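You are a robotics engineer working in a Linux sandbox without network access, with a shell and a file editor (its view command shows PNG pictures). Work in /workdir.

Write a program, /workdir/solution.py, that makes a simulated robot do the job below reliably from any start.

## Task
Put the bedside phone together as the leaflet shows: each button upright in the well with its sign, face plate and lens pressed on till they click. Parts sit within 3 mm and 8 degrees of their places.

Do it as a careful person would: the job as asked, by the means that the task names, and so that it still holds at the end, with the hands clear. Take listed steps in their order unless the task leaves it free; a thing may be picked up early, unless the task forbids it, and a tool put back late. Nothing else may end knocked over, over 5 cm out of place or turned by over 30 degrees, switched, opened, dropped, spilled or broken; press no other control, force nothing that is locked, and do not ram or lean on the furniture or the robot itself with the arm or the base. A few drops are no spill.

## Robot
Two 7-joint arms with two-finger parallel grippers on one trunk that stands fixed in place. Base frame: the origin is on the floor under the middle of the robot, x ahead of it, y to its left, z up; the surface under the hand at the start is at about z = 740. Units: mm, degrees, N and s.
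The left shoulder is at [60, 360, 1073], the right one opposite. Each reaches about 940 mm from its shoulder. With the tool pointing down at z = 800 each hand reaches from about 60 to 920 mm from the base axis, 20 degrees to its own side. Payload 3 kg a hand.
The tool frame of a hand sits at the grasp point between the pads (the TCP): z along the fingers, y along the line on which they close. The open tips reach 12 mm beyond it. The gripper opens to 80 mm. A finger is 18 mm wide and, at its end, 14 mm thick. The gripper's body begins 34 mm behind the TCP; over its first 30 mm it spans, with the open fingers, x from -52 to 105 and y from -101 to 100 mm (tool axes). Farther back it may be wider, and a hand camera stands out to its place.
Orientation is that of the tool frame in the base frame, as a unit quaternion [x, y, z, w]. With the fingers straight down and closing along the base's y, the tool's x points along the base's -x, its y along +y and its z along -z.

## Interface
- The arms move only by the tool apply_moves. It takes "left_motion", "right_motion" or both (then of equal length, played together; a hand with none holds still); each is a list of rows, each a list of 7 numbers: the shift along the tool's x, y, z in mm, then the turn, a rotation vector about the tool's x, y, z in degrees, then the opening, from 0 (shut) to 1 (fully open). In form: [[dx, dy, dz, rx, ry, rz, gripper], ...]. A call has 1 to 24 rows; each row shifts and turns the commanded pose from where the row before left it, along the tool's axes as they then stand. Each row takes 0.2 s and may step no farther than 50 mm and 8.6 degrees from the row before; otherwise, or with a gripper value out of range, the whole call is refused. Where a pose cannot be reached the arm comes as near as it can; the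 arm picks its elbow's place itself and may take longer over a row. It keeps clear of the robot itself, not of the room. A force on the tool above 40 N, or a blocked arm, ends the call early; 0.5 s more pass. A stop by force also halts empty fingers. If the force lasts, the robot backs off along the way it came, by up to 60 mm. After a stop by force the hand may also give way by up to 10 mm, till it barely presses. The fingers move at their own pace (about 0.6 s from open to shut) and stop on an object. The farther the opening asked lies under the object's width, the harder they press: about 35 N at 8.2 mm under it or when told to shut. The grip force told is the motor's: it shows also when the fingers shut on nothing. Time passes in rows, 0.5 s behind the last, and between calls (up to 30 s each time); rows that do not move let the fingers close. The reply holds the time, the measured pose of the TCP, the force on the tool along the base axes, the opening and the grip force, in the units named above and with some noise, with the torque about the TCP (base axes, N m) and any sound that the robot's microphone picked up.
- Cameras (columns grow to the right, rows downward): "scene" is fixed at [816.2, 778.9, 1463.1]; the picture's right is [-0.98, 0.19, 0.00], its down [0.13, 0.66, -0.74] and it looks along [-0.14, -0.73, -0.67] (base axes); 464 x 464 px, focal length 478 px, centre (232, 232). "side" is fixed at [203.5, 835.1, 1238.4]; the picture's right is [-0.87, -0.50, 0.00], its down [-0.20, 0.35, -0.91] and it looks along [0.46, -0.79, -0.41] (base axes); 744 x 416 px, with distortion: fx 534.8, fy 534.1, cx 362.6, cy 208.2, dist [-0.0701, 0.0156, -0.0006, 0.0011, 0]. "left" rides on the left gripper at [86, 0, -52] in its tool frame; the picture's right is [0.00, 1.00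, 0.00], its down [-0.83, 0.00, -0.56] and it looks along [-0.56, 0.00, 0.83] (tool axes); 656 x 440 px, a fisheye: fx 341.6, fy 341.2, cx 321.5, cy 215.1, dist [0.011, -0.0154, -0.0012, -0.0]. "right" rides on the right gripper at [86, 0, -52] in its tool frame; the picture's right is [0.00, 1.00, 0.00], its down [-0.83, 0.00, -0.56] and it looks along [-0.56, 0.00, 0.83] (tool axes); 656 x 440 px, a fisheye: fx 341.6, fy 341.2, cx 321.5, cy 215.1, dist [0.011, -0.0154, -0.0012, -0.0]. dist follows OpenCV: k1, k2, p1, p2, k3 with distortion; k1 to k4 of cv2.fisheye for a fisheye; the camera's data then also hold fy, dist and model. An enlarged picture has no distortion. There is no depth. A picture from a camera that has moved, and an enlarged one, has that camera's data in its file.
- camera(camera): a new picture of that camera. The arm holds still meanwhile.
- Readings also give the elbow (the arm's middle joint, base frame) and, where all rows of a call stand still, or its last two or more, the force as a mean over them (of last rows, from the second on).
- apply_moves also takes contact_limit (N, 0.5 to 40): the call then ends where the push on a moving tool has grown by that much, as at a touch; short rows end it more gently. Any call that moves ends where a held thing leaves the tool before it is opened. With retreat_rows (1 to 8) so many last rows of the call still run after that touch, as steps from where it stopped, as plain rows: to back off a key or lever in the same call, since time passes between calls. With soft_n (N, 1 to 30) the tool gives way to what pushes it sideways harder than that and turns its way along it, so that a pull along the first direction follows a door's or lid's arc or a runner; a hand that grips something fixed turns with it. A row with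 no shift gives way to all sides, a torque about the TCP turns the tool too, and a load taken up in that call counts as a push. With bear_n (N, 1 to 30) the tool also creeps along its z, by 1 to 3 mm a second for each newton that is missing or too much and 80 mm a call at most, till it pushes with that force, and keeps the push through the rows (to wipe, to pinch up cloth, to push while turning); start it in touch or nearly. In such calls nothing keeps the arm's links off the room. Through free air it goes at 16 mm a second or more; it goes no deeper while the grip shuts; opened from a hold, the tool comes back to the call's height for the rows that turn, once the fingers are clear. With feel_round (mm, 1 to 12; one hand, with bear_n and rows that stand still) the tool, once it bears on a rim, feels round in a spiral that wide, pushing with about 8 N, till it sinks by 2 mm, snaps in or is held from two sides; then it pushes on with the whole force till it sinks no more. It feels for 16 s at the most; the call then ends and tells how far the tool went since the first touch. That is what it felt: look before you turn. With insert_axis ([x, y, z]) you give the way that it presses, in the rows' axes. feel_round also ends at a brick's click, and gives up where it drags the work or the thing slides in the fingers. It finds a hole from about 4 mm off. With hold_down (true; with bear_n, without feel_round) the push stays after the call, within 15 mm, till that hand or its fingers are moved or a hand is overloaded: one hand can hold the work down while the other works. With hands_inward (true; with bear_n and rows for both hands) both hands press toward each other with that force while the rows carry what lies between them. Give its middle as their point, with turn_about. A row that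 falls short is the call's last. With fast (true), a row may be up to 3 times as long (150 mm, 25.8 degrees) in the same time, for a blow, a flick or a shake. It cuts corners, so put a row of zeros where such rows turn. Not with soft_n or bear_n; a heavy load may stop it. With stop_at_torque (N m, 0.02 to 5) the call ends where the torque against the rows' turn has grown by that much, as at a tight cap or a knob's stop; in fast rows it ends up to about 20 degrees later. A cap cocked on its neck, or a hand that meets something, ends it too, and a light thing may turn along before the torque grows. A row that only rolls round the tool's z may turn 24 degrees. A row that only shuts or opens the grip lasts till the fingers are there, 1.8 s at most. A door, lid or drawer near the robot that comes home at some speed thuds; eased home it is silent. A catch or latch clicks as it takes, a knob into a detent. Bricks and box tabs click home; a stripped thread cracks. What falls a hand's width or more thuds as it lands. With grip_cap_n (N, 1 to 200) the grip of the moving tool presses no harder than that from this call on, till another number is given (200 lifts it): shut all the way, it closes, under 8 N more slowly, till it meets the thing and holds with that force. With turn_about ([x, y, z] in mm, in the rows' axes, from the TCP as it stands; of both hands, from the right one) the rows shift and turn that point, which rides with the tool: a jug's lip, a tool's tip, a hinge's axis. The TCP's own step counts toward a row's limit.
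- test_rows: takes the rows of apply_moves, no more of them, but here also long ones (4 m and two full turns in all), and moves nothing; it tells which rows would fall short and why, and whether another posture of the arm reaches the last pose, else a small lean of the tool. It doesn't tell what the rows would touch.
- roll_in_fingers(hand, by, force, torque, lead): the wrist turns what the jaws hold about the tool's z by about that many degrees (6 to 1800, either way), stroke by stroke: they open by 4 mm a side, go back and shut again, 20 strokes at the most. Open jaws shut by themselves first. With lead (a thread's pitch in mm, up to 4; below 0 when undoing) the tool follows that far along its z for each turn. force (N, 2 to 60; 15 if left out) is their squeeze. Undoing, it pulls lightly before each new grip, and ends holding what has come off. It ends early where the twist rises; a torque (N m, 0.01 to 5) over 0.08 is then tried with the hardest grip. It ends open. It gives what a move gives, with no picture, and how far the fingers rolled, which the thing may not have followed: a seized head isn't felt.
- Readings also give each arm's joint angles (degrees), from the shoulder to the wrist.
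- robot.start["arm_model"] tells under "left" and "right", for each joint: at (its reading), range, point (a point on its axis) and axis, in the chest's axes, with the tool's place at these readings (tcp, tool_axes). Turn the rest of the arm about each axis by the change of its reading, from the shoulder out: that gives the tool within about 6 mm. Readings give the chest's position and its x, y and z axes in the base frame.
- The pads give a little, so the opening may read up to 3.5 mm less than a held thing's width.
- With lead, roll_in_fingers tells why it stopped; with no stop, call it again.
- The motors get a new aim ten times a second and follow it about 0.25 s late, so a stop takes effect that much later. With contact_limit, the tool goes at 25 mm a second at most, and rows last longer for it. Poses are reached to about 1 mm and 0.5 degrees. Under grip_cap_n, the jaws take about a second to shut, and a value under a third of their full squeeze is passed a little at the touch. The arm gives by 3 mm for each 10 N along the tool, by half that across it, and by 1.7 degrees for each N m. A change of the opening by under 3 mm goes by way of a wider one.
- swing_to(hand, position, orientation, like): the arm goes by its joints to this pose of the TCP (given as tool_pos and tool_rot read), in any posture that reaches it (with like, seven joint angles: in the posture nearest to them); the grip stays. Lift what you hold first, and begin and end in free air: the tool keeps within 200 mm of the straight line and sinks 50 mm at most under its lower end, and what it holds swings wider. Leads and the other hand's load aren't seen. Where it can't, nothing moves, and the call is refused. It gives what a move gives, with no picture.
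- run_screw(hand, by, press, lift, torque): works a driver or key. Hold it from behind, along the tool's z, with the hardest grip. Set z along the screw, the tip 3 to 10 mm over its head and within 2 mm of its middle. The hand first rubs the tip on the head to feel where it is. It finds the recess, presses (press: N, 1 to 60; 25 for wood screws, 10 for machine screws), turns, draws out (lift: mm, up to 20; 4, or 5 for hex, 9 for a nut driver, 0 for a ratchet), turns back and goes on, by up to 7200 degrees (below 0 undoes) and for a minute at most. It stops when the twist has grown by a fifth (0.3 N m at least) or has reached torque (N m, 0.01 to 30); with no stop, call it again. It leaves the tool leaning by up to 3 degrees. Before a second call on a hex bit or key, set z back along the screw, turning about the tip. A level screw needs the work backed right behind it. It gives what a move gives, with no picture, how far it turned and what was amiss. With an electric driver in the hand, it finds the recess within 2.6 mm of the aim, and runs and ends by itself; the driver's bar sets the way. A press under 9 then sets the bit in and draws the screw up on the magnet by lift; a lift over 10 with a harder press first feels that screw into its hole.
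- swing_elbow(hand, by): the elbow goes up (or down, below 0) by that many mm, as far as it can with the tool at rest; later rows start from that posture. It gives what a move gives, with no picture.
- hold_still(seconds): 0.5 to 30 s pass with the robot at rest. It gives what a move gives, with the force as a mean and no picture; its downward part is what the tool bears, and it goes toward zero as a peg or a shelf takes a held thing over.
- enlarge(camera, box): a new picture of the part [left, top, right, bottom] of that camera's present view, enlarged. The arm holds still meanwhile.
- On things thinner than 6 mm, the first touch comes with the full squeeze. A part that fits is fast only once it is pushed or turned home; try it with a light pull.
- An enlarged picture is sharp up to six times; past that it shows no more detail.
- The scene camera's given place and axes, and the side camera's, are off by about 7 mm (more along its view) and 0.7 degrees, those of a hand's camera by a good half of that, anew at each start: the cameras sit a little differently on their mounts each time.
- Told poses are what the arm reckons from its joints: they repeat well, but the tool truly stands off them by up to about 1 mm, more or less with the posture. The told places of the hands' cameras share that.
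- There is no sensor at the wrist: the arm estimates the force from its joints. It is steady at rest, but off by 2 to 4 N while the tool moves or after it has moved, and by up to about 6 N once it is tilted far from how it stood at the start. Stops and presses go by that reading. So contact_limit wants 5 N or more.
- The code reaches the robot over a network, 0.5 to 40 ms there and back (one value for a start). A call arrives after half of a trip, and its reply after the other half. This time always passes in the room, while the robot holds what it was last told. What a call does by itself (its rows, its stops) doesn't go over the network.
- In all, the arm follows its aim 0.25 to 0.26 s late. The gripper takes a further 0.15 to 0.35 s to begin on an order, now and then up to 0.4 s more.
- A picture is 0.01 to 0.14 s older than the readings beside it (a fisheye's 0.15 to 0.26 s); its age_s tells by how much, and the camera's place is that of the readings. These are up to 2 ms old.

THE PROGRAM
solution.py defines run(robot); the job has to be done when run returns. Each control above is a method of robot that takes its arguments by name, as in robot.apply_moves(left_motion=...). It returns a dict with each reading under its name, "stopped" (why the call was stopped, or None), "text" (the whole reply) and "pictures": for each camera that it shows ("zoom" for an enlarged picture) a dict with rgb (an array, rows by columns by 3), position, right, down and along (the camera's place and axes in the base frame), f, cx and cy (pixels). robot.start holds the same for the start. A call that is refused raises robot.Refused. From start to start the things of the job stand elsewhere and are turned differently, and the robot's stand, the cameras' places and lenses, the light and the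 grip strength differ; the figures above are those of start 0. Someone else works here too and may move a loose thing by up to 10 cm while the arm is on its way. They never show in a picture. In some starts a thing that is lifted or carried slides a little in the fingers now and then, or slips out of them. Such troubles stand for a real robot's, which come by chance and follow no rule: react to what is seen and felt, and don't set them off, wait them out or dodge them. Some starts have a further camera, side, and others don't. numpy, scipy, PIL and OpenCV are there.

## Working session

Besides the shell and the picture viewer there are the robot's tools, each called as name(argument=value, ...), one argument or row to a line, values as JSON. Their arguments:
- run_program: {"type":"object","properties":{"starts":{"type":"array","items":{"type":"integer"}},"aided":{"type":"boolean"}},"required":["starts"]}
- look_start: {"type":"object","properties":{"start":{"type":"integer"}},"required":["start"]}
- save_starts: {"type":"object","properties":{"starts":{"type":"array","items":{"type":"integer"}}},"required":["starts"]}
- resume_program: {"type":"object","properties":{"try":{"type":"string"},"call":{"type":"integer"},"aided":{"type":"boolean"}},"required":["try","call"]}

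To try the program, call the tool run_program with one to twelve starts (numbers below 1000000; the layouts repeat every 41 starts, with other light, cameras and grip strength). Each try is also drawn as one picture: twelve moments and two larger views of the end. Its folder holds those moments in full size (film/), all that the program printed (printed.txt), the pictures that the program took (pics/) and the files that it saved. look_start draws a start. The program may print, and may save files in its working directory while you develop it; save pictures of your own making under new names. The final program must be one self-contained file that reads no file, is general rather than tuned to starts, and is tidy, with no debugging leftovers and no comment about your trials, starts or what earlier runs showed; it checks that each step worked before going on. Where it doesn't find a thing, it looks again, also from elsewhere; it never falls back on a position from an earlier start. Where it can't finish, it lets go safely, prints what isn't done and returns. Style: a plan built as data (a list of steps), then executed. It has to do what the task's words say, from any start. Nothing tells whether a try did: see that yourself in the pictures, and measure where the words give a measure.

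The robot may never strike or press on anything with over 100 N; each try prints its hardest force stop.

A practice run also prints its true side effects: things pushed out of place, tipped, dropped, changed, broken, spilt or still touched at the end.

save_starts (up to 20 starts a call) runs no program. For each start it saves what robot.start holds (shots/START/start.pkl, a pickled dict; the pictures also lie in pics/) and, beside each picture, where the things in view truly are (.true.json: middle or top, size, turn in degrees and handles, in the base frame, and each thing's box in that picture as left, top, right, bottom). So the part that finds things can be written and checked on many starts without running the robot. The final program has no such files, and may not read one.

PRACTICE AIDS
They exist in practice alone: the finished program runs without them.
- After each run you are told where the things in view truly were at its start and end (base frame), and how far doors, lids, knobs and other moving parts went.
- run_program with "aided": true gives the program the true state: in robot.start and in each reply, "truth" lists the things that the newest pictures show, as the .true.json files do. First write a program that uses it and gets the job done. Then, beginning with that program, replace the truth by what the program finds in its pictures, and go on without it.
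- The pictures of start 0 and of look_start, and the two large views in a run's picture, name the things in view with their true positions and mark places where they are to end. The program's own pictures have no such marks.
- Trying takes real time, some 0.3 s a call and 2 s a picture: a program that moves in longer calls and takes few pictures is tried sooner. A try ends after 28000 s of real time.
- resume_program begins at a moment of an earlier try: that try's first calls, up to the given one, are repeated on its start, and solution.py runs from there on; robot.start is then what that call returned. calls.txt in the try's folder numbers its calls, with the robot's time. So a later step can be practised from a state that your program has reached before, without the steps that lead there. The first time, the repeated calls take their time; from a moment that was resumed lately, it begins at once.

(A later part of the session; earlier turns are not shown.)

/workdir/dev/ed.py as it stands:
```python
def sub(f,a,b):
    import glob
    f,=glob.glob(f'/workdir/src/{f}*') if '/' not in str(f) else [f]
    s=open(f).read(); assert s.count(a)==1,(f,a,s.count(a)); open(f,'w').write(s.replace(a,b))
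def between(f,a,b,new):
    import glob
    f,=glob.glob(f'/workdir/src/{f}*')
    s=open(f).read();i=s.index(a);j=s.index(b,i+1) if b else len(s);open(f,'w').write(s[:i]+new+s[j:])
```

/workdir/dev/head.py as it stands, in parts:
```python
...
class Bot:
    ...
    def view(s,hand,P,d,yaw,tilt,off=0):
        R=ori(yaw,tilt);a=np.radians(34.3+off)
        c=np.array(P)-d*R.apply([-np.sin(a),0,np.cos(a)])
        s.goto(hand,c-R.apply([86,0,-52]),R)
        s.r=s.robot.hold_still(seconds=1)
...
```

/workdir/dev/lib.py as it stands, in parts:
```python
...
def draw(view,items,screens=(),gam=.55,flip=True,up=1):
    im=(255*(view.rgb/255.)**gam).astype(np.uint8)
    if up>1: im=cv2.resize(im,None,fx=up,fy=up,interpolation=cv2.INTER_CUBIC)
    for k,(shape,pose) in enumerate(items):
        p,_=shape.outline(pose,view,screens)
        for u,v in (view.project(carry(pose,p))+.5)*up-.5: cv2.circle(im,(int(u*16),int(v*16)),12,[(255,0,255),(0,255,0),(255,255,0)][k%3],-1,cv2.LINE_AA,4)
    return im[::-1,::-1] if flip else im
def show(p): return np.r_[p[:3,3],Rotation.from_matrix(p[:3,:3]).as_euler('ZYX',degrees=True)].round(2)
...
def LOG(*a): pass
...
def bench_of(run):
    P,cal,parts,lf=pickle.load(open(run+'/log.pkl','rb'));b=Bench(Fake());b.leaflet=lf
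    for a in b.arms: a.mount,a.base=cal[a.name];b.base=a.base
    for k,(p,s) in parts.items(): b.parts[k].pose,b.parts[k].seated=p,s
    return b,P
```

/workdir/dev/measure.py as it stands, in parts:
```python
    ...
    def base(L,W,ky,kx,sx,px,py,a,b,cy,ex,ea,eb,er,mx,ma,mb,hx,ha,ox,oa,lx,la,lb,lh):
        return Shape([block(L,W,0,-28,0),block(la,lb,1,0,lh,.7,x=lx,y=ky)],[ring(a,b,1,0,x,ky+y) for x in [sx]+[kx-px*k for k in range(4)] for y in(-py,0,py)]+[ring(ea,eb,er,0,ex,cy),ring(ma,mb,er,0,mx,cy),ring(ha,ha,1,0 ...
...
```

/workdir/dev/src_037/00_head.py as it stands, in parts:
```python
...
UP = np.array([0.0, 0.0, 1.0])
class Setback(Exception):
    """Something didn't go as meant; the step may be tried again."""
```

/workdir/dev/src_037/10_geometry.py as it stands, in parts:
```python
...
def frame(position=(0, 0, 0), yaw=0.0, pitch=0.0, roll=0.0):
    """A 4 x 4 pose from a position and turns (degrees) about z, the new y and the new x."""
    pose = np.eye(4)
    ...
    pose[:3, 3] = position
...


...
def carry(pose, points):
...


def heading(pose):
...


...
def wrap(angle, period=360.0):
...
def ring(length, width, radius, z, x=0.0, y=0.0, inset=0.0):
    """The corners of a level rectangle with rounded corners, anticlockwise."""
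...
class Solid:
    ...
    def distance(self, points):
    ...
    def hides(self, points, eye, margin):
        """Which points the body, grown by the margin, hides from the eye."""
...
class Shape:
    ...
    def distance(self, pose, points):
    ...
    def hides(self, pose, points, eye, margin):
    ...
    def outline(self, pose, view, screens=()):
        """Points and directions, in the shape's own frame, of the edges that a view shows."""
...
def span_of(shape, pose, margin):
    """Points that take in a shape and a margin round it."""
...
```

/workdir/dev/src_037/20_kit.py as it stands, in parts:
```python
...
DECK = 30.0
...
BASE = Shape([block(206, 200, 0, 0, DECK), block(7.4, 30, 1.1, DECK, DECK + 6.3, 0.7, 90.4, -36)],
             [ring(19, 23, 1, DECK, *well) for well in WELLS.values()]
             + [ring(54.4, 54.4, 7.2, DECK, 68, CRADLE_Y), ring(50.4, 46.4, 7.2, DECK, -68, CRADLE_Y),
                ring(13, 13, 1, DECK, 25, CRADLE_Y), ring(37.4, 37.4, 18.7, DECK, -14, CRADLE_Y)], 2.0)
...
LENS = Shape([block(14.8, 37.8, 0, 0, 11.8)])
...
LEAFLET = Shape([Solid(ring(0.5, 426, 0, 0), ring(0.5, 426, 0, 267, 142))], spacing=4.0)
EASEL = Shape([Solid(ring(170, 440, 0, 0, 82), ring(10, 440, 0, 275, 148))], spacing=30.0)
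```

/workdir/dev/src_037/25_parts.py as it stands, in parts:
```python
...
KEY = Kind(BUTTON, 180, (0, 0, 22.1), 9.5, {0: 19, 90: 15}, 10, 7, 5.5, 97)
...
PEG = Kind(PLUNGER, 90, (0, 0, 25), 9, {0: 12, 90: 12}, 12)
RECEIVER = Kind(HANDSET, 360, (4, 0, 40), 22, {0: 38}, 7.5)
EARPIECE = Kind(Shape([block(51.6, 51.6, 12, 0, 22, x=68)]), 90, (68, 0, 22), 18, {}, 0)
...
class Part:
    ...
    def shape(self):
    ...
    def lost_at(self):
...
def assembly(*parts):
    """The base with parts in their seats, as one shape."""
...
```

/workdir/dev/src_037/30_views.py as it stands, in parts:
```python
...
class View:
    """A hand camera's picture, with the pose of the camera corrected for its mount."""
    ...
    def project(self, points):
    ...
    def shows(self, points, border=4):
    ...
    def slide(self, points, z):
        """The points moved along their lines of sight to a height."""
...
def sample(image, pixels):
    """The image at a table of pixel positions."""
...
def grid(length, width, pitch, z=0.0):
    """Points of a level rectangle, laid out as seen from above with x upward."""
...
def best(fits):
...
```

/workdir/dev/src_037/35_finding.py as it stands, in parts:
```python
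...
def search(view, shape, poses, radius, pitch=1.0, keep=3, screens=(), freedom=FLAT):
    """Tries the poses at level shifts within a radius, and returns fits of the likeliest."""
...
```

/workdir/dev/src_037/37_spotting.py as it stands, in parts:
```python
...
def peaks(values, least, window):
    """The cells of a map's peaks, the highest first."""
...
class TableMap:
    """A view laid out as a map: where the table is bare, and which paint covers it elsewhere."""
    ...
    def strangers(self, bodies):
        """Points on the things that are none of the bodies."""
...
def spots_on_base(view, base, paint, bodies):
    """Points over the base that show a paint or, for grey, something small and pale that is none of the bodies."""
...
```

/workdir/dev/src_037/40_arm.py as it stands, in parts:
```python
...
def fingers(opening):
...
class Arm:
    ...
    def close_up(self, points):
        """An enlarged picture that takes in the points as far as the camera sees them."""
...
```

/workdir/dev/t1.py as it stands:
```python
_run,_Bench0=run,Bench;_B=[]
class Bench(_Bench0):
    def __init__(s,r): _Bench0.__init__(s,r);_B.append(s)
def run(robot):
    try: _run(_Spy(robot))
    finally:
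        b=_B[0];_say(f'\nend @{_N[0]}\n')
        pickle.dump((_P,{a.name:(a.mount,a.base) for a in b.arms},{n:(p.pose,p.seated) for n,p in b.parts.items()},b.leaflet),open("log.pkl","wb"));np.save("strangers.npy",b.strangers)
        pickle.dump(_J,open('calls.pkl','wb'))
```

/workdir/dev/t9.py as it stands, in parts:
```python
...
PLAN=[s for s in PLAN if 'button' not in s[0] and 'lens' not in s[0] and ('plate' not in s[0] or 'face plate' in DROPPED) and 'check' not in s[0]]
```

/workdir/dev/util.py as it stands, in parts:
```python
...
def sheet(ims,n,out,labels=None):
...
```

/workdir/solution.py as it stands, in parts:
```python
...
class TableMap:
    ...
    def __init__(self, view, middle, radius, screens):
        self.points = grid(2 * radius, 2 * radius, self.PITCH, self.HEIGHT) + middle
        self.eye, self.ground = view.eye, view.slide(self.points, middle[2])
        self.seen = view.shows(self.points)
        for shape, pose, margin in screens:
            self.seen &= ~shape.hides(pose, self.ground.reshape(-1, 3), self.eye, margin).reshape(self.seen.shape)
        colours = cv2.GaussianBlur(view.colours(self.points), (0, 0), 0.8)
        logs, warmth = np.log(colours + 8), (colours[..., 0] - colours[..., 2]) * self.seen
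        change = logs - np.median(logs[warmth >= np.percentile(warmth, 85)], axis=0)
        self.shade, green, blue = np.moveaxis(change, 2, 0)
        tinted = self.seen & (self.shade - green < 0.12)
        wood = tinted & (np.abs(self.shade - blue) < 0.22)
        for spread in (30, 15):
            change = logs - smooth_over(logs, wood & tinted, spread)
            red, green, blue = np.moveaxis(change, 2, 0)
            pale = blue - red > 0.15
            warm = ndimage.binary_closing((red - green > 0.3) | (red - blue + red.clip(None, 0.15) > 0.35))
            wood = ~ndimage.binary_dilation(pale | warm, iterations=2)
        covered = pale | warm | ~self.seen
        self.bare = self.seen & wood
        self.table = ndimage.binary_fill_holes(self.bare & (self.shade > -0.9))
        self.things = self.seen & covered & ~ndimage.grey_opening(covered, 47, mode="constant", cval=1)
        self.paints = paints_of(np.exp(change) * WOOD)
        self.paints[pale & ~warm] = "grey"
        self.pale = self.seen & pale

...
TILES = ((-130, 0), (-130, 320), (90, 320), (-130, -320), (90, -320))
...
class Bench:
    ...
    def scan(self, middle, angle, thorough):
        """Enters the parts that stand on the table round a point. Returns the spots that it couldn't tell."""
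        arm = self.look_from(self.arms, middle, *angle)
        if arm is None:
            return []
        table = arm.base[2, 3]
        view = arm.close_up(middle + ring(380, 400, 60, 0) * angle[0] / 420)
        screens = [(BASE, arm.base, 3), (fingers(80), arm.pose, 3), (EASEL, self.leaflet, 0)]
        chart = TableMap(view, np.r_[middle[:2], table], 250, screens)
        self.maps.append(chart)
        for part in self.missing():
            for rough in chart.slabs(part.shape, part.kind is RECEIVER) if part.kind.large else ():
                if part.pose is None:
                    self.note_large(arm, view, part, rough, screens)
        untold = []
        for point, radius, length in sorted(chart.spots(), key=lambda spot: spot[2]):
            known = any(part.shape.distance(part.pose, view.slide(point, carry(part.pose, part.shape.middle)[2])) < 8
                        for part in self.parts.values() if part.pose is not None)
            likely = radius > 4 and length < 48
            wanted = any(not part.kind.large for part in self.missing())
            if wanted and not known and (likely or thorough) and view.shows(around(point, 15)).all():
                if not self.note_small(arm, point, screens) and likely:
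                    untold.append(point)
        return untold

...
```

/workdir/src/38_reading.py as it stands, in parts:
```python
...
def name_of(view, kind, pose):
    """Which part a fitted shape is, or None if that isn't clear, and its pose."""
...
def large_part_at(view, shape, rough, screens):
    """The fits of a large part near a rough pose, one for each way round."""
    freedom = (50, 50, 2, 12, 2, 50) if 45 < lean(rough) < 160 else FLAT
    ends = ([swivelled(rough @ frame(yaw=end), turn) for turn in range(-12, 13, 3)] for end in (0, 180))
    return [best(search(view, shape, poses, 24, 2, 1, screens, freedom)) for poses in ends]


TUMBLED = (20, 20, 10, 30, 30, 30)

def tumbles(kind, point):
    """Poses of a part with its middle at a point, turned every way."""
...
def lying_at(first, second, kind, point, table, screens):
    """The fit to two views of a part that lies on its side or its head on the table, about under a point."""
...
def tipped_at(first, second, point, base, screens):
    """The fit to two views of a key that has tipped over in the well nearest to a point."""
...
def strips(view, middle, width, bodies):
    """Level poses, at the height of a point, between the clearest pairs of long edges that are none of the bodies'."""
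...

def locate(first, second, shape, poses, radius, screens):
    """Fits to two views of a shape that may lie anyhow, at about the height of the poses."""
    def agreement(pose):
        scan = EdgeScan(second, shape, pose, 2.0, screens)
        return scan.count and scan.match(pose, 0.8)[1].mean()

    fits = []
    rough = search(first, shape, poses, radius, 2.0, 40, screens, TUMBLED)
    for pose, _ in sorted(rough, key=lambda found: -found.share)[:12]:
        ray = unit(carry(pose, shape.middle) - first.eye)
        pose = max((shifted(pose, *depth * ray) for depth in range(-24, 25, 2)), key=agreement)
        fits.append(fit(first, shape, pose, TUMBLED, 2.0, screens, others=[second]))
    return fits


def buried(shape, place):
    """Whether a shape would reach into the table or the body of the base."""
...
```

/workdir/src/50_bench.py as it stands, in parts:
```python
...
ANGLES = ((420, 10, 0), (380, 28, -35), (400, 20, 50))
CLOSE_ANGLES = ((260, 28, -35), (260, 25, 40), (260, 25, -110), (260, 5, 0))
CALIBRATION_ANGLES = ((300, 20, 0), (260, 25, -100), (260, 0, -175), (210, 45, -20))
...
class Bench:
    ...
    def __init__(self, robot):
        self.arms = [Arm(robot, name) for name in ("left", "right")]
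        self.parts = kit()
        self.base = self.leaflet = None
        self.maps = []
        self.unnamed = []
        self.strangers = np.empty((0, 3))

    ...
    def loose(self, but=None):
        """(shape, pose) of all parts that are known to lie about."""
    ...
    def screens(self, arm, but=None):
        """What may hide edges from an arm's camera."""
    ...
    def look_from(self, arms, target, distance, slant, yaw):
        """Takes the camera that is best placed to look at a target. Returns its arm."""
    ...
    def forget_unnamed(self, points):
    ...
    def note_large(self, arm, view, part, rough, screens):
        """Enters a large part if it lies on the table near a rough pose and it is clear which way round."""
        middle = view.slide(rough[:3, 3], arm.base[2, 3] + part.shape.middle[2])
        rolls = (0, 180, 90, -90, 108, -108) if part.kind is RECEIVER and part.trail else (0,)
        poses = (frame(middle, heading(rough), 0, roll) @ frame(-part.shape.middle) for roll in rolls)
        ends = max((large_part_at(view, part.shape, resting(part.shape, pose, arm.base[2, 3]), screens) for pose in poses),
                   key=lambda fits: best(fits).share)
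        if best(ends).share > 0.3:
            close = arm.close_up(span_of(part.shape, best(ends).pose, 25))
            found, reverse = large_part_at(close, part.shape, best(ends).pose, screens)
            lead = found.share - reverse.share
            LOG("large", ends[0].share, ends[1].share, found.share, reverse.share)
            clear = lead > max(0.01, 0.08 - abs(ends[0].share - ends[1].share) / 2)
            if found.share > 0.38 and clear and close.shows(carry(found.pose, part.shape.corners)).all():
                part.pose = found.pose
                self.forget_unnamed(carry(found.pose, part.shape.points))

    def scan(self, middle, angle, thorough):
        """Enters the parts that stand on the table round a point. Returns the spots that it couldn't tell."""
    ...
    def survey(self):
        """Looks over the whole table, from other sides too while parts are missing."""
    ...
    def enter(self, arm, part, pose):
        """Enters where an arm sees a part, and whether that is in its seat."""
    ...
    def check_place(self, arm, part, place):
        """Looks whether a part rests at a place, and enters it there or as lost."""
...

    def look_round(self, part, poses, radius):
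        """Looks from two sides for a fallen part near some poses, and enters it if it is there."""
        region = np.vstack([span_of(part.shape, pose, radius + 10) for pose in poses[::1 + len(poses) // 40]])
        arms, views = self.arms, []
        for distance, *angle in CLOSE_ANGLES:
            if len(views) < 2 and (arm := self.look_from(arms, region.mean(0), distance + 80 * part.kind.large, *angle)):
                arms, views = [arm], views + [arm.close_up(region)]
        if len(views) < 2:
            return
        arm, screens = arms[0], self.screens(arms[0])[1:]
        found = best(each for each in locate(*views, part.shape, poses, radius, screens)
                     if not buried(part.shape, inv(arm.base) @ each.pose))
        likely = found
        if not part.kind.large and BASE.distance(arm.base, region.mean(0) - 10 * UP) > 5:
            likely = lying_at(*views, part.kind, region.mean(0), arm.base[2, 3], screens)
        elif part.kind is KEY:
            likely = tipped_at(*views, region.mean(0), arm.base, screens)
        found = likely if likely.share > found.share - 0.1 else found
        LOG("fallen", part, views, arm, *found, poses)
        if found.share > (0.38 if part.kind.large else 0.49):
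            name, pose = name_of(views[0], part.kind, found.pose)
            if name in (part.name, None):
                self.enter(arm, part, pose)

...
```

View /workdir/pics/a.png

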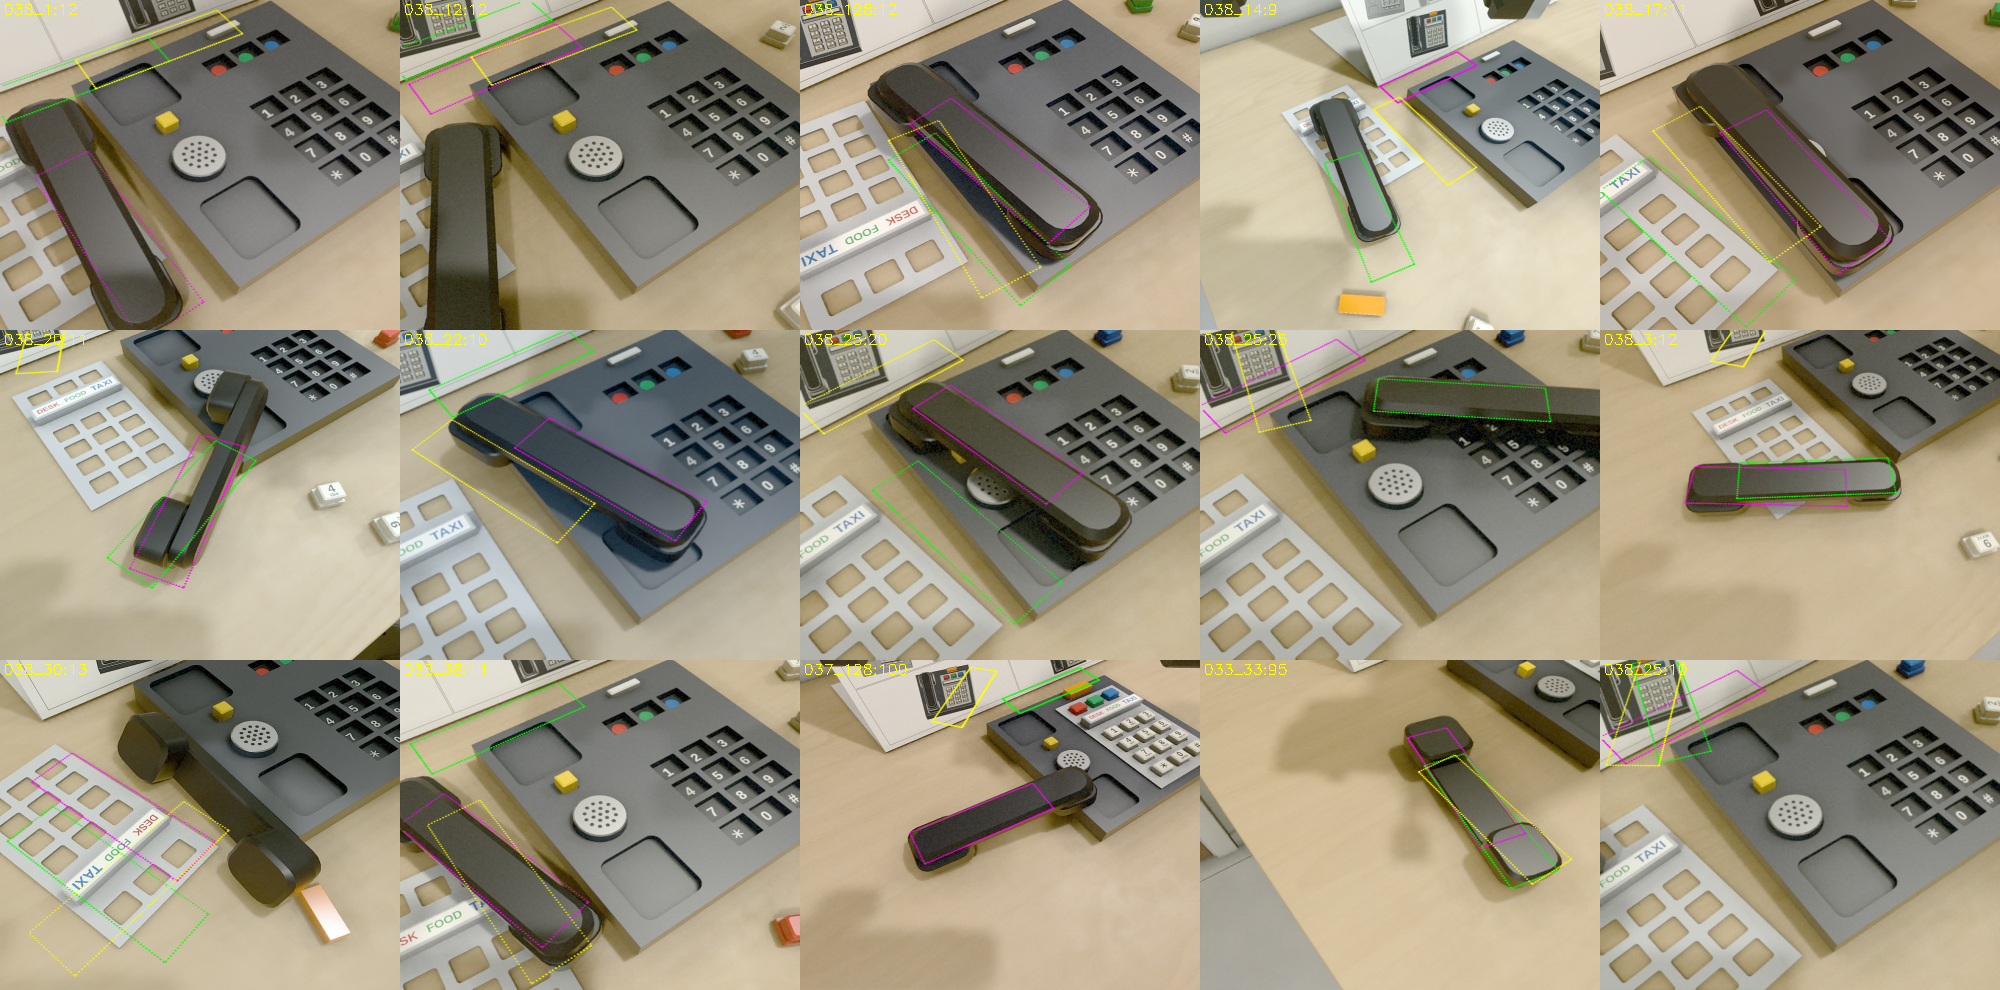

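```bash
cd /workdir; python - <<'E'
import sys;sys.path.insert(0,'dev')
from ed import *
between('38','def strips','def locate','''def strips(view, middle, size, known, leaflet):
    """Level poses round a point that lie between two long edges other than the known ones, the clearest first."""
    points, side = grid(480, 480, 1) + middle, round(size[1] / 2 - 4)
    free = KDTree(view.slide(known, middle[2])).query(points, distance_upper_bound=3)[0] > 2.5
    ground = view.slide(points, leaflet[2, 3]).reshape(-1, 3)
    free &= view.shows(points, 15) & ~EASEL.hides(leaflet, ground, view.eye, 5).reshape(free.shape)
    layers = np.dstack([sample(view.tones, view.project(points)), free])
    found = []
    for yaw in range(0, 180, 2):
        turned = carry(frame(middle, yaw), grid(480, 480, 1))
        chart = cv2.blur(sample(layers, (points[0, 0] - turned)[..., 1::-1]), (1, 15))
        slope = norm(np.gradient(chart[..., :3], axis=1), axis=2)
        slope -= cv2.erode(slope, np.ones((1, 7)))
        clear = cv2.blur(slope / (slope + 1.5) * chart[..., 3], (1, round(size[0])), borderType=cv2.BORDER_CONSTANT)
        clear = np.pad(cv2.dilate(clear, np.ones((1, 13))), ((0, 0), (side, side)))
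        pairs = (clear[:, :-2 * side] * clear[:, 2 * side:])[::4, ::4]
        found += [(pairs[cell], frame(turned[::4, ::4][cell], yaw)) for cell in peaks(pairs, 0.06, 15)[:6]]
    poses = []
    for _, pose in sorted(found, key=lambda item: -item[0]):
        if all(norm((pose - other)[:2, 3]) > 30 or abs(wrap(heading(pose) - heading(other), 180)) > 9 for other in poses):
            poses.append(pose)
    return poses


def landings(view, kind, strip, table):
    """Poses in which a large part may have come down along a strip: on the table, on the base or leaning on it."""
    rolls = range(0, 360, 20) if kind is RECEIVER else (-20, 0, 20)
    levels = ((0, 0, 0), (DECK, 0, 0), *itertools.product((DECK / 2,), (-4, 4), (-12, 12)))
    return [frame(view.slide(strip[:3, 3], table + kind.shape.middle[2] + z), heading(strip) + end + turn, pitch, roll)
            @ frame(-kind.shape.middle) for z, turn, pitch in levels for end in (0, 180) for roll in rolls]


''')
E
cat > dev/f3.py <<'E'
from lib import *
import time
C=sys.argv[1:] or '038_1:12 038_12:12 038_128:12 038_14:9 038_17:11 038_20:11 038_22:10 038_25:20 038_25:25 038_3:12 038_30:13 038_38:14 037_128:100 033_33:95 038_25:10 025_42:91 023_55:244 023_55:263 023_41:224 023_41:272'.split()
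def one(c):
    r,i=c.split(':');b,P=bench_of('runs/'+r.replace('_','_start'));e=P[int(i)];del P
    views=[View(p,e[3]) for p in e[2]];base=e[7];part=b.parts[e[1]]
    for n,p in b.parts.items(): p.seated=n in e[6]
    part.pose=None;arm=b.arms[0];arm.base=base
    if r<'037': 
        for p in b.parts.values(): p.pose=None
    mid=np.r_[e[5][:2,3],base[2,3]+40];t=time.time()
    known=np.vstack([carry(p,s.outline(p,views[0])[0]) for s,p in [(b.phone,base)]+b.loose()])
    S=strips(views[0],mid,part.shape.size,known,b.leaflet)[:3]
    scr=b.screens(arm)[1:]
    F=[best(f for f in locate(*views,part.shape,landings(views[0],part.kind,s,base[2,3]),30,scr) if not buried(part.shape,inv(base)@f.pose)) for s in S]
    f=best(F);print(c,[round(x.share,2) for x in F],f.share and show(inv(base)@f.pose).round(),round(heading(e[5])),round(time.time()-t),flush=True)
    return cv2.resize(draw(views[0],[(part.shape,f.pose)] if f.share else [],gam=.5),(400,330),interpolation=cv2.INTER_AREA)
import multiprocessing as mp
with mp.Pool(2) as p: ims=p.map(one,C,1)
sheet(ims,5,'pics/a.png',C)
E
OMP_NUM_THREADS=1 OPENBLAS_NUM_THREADS=1 python dev/f3.py | sed 's/np.float64//g'
```

```text
038_1:12 [(0.34), (0.23), (0.18)] [ -5. 143.  12.  -6.  -9.   2.] -12 26
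038_12:12 [(0.22), (0.26), (0.13)] [ -17.   83.   69. -180.   -0.   99.] -12 28
038_128:12 [(0.57), (0.18), 0.0] [-7. 75. 30.  7.  0.  0.] -12 28
038_14:9 [(0.31), (0.37), (0.65)] [ 44. 220.   8. -14.  -5.   1.] -15 28
038_17:11 [(0.56), (0.56), (0.22)] [-8. 79. 30.  1.  0.  0.] -12 32
038_20:11 [(0.56), (0.57), (0.13)] [-75. 136.  41. 123.  10. -83.] 128 32
038_22:10 [(0.51), 0.0, (0.41)] [ 5. 73. 30. 18.  0. -0.] -12 35
038_25:20 [(0.22), (0.44), 0.0] [-2. 51. 29. 10.  0. -0.] -12 34
038_25:25 [(0.46), (0.26), (0.41)] [ -0. -31.  29.  49.  -0.   1.] -12 27
038_3:12 [(0.59), (0.26), (0.29)] [-72. 197.   1.  58.   0.  -5.] 90 32
038_30:13 [(0.22), (0.59), (0.14)] [-41. 142.  33.  -0.  -0. 115.] -12 35
038_38:14 [(0.52), 0.0, (0.24)] [  4. 145.   0.  13.   1.  -0.] -12 32
037_128:100 [(0.54), (0.47), (0.27)] [-35. 165.  17.  80.  10.  -1.] 75 35
033_33:95 [(0.57), (0.23), (0.17)] [-72. 221.  40. -13.  -0. 180.] -28 35
025_42:91 [(0.75), (0.41), (0.21)] [11. 93. 29.  0.  0.  0.] -12 19
038_25:10 [(0.23), (0.23), (0.27)] [-15. -57.  50. 180.  -0.  37.] -12 28
023_55:244 [(0.69), 0.0, 0.0] [-12.  70.  39.   5.   6.  -0.] -11 13
023_55:263 [(0.58), (0.15), (0.16)] [ -8. -37.  47.   0.  11.   0.] -12 14
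023_41:224 [(0.64), 0.0, (0.3)] [-9. 68. 30.  5. -0. -0.] 40 13
023_41:272 [(0.58), 0.0, (0.19)] [ -6. -37.  41.   0.   7.  -0.] -12 16
```

View /workdir/pics/a.png

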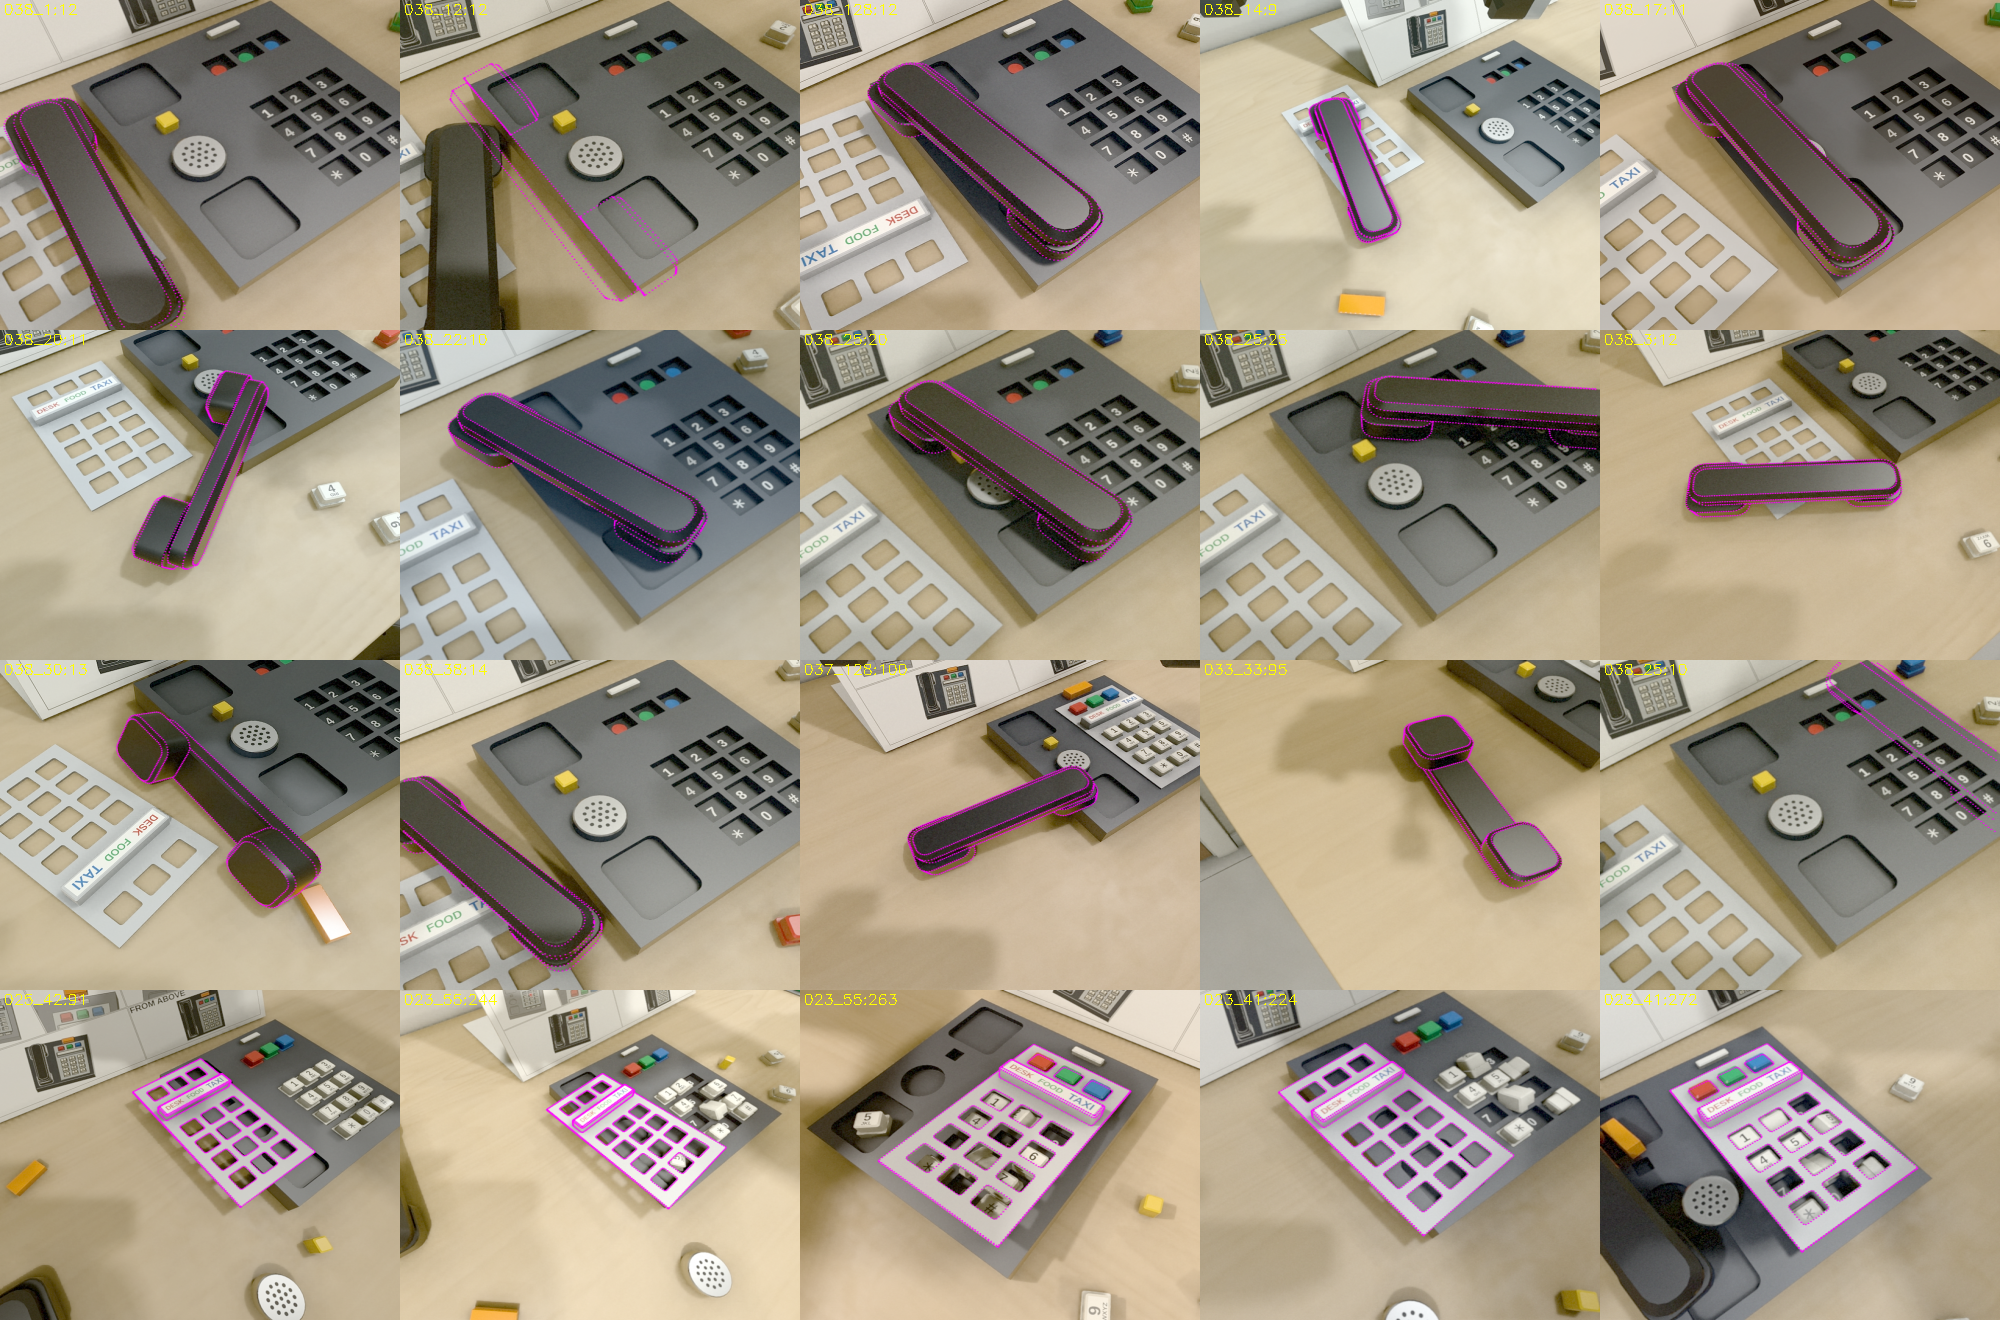

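```bash
cd /workdir; python - <<'E'
import sys;sys.path.insert(0,'dev')
from ed import *
between('50','        middle = view.slide(rough[:3, 3]','        if best(ends).share > 0.3','''        middle = view.slide(rough[:3, 3], arm.base[2, 3] + part.shape.middle[2])
        ends = large_part_at(view, part.shape, frame((*middle[:2], arm.base[2, 3]), heading(rough)), screens)
''')
between('38','    freedom = (50, 50, 2, 12, 2, 50)','TUMBLED = ','''    ends = ([rough @ frame(yaw=end + turn) for turn in range(-12, 13, 3)] for end in (0, 180))
    return [best(search(view, shape, poses, 24, 2, 1, screens)) for poses in ends]


''')
between('50','    def look_round',None,'''    def two_views(self, region, distance):
        """An arm and its enlarged views of a region from two sides, which change from one look to the next."""
        arms, views = self.arms, []
        for angle in self.sides:
            if len(views) < 2 and (arm := self.look_from(arms, region.mean(0), distance, *angle)):
                arms, views = [arm], views + [arm.close_up(region)]
        return arms[0], views if len(views) == 2 else None

    def look_round(self, part, poses):
        """Looks closely for a fallen part near some poses, and enters it if it is there."""
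        region = np.vstack([span_of(part.shape, pose, 22) for pose in poses[::1 + len(poses) // 40]])
        arm, views = self.two_views(region, 340 if part.kind.large else 260)
        if not views:
            return
        screens = self.screens(arm)[1:]
        found = likely = locate(*views, part.shape, poses, 12, arm.base, screens)
        if not part.kind.large and BASE.distance(arm.base, region.mean(0) - 10 * UP) > 5:
            likely = lying_at(*views, part.kind, region.mean(0), arm.base[2, 3], screens)
        elif part.kind is KEY:
            likely = tipped_at(*views, region.mean(0), arm.base, screens)
        found = likely if likely.share > found.share - 0.1 else found
        LOG("fallen", part, views, arm, *found, poses)
        if found.share > (0.4 if part.kind is RECEIVER else 0.49):
            name, pose = name_of(views[0], part.kind, found.pose)
            if name in (part.name, None):
                self.enter(arm, part, pose)

    def find_landed(self, part, point):
        """Looks for a large part that may lie anyhow, widely round a point."""
        middle = np.r_[point[:2], self.base[2, 3] + 40]
        arm, views = self.two_views(middle + ring(400, 400, 120, 0), 400)
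        if not views:
            return
        bodies = [(self.phone, arm.base), *self.loose()]
        known = np.vstack([carry(pose, shape.outline(pose, views[0])[0]) for shape, pose in bodies])
        guesses = [landings(views[0], part.kind, strip, arm.base[2, 3])
                   for strip in strips(views[0], middle, part.shape.size, known, self.leaflet)[:3]]
        rough = best(locate(*views, part.shape, poses, 30, arm.base, self.screens(arm)[1:]) for poses in guesses)
        LOG("fallen", part, views, arm, *rough, [frame(middle)])
        if rough.share > 0.3:
            turns = itertools.product((-2, 0, 2, 178, 180, 182), (-3, 3), (-12, 0, 12))
            self.look_round(part, [rough.pose @ frame(part.shape.middle, *turn) @ frame(-part.shape.middle)
                                   for turn in turns])

    def find_fallen(self, part, angle, spots):
        """Looks for a small part that may lie anyhow, on the base or at some spots on the table."""
        if BASE.distance(self.base, part.lost_at) < 150 and (
                arm := self.look_from(self.arms, carry(self.base, (0, 0, DECK)), 300, angle[1] - 8, angle[2])):
            view = arm.close_up(carry(arm.base, ring(240, 240, 0, DECK)))
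            lamp = LENS, arm.base @ frame(self.parts["lens"].seat)
            spots = spots + spots_on_base(view, arm.base, part.paint, [lamp, *self.bodies(arm.base)[1:]])
        for point in sorted(spots, key=lambda spot: norm(spot - part.lost_at))[:4]:
            if part.pose is None:
                self.forget_unnamed(point)
                self.look_round(part, tumbles(part.kind, point))

    def find(self, part):
        """Looks for a part in its seat, then round where it was lost, then everywhere."""
        seat = carry(self.base, part.seat)
        for angle, bounce in zip(ANGLES, BOUNCES) if part.trail else ():
            if part.pose is None and norm(part.trail[-1][:2, 3] - seat[:2]) < 30:
                if arm := self.look_from(self.arms, seat, 260, *angle[1:]):
                    self.check_place(arm, part, frame(part.seat))
            if part.pose is None and part.kind.large:
                self.find_landed(part, part.lost_at + bounce)
            if part.pose is None:
                spots = self.scan(np.r_[part.lost_at[:2], self.base[2, 3]], angle, angle is not ANGLES[0])
                if part.pose is None and not part.kind.large:
                    self.find_fallen(part, angle, spots)
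            if part.pose is None:
                self.sides.append(self.sides.pop(0))
        self.sides = list(SIDES)
        if part.pose is None:
            self.survey()
        if part.pose is None:
            raise Setback("it wasn't found")


''')
sub('50','''views of a region from two sides, which change from one look to the next."""''','''views of a region from two sides, if it gets there."""''')
sub('50',"CLOSE_ANGLES = ((260, 28, -35), (260, 25, 40), (260, 25, -110), (260, 5, 0))","SIDES = ((28, -35), (25, 40), (25, -110), (5, 0))\nBOUNCES = ((0, 0, 0), (-30, 160, 0), (-60, -160, 0))")
sub('50',"        self.unnamed = []\n        self.str","        self.sides = list(SIDES)\n        self.unnamed = []\n        self.str")
sub('38',"def locate(first, second, shape, poses, radius, screens):\n    \"\"\"Fits to","def locate(first, second, shape, poses, radius, base, screens):\n    \"\"\"The fit to")
sub('38',"others=[second]))\n    return fits","others=[second]))\n    return best(found for found in fits if not buried(shape, inv(base) @ found.pose))")
sub('25',"{0: 38}, 7.5)","{0: 38}, 7.5, nip=9.3)")
E
cat > dev/m1.py <<'E'
from lib import *
import tracemalloc,resource
print(resource.getrusage(0).ru_maxrss//1024)
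b,P=bench_of('runs/038_start22');e=P[10];views=[View(p,e[3]) for p in e[2]];del P;arm=b.arms[0];print(views[0].rgb.shape)
tracemalloc.start()
def T(n,f):
    tracemalloc.reset_peak();a=tracemalloc.get_traced_memory()[0];r=f();c,p=tracemalloc.get_traced_memory();print(n,(c-a)>>20,(p-a)>>20);return r
m=T('map',lambda:TableMap(views[0],b.base[:3,3],250,[(BASE,arm.base,3),(fingers(80),arm.pose,3),(EASEL,b.leaflet,0)]))
T('str',lambda:m.strangers(b.bodies(b.base)))
T('search',lambda:search(views[0],LEAFLET,[b.base],140,3))
T('asm',lambda:assembly(*b.parts.values()))
T('fing',lambda:[fingers(k) for k in range(80)])
T('view',lambda:View(e[2][0]))
E
python dev/m1.py
```

```text
100
(656, 656, 3)
map 9 99
str 0 0
search 0 63
asm 1 8
fing 2 2
view 9 14
```

```bash
cd /workdir; python - <<'E'
import sys;sys.path.insert(0,'dev')
from ed import *
sub('37',"~shape.hides(pose, self.ground.reshape(-1, 3), self.eye, margin).reshape(self.seen.shape)","~np.array([shape.hides(pose, row, self.eye, margin) for row in self.ground])")
sub('50',"        self.maps.append(chart)\n","        self.maps = self.maps[:2 * len(TILES)] + [chart]\n")
s=open('dev/t9.py').read()
s=s[:s.index('PLAN=[')]+'''PLAN=[s for s in PLAN if 'button' not in s[0] and 'check' not in s[0]]
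_att=attempt
def attempt(bench,*a):
    return _att(bench,*a)
_find=Bench.find
def find(self,part):
    if time.process_time()>CPU: LOG('CPU OUT');raise Setback("TEST it wasn't found")
    _find(self,part)
Bench.find=find
'''
open('dev/t9.py','w').write(s)
E
rm -rf runs/00[1-6]_*/pics runs/01*/pics runs/02*/pics; du -sh runs
(cat src/*.py dev/w_log.py dev/t1.py; echo "SEED=1;DROPS=4;CPU=600;DROPPED=['handset']"; cat dev/t9.py) > solution.py; python -c "import ast;ast.parse(open('solution.py').read())"
```

```text
13G	runs
```

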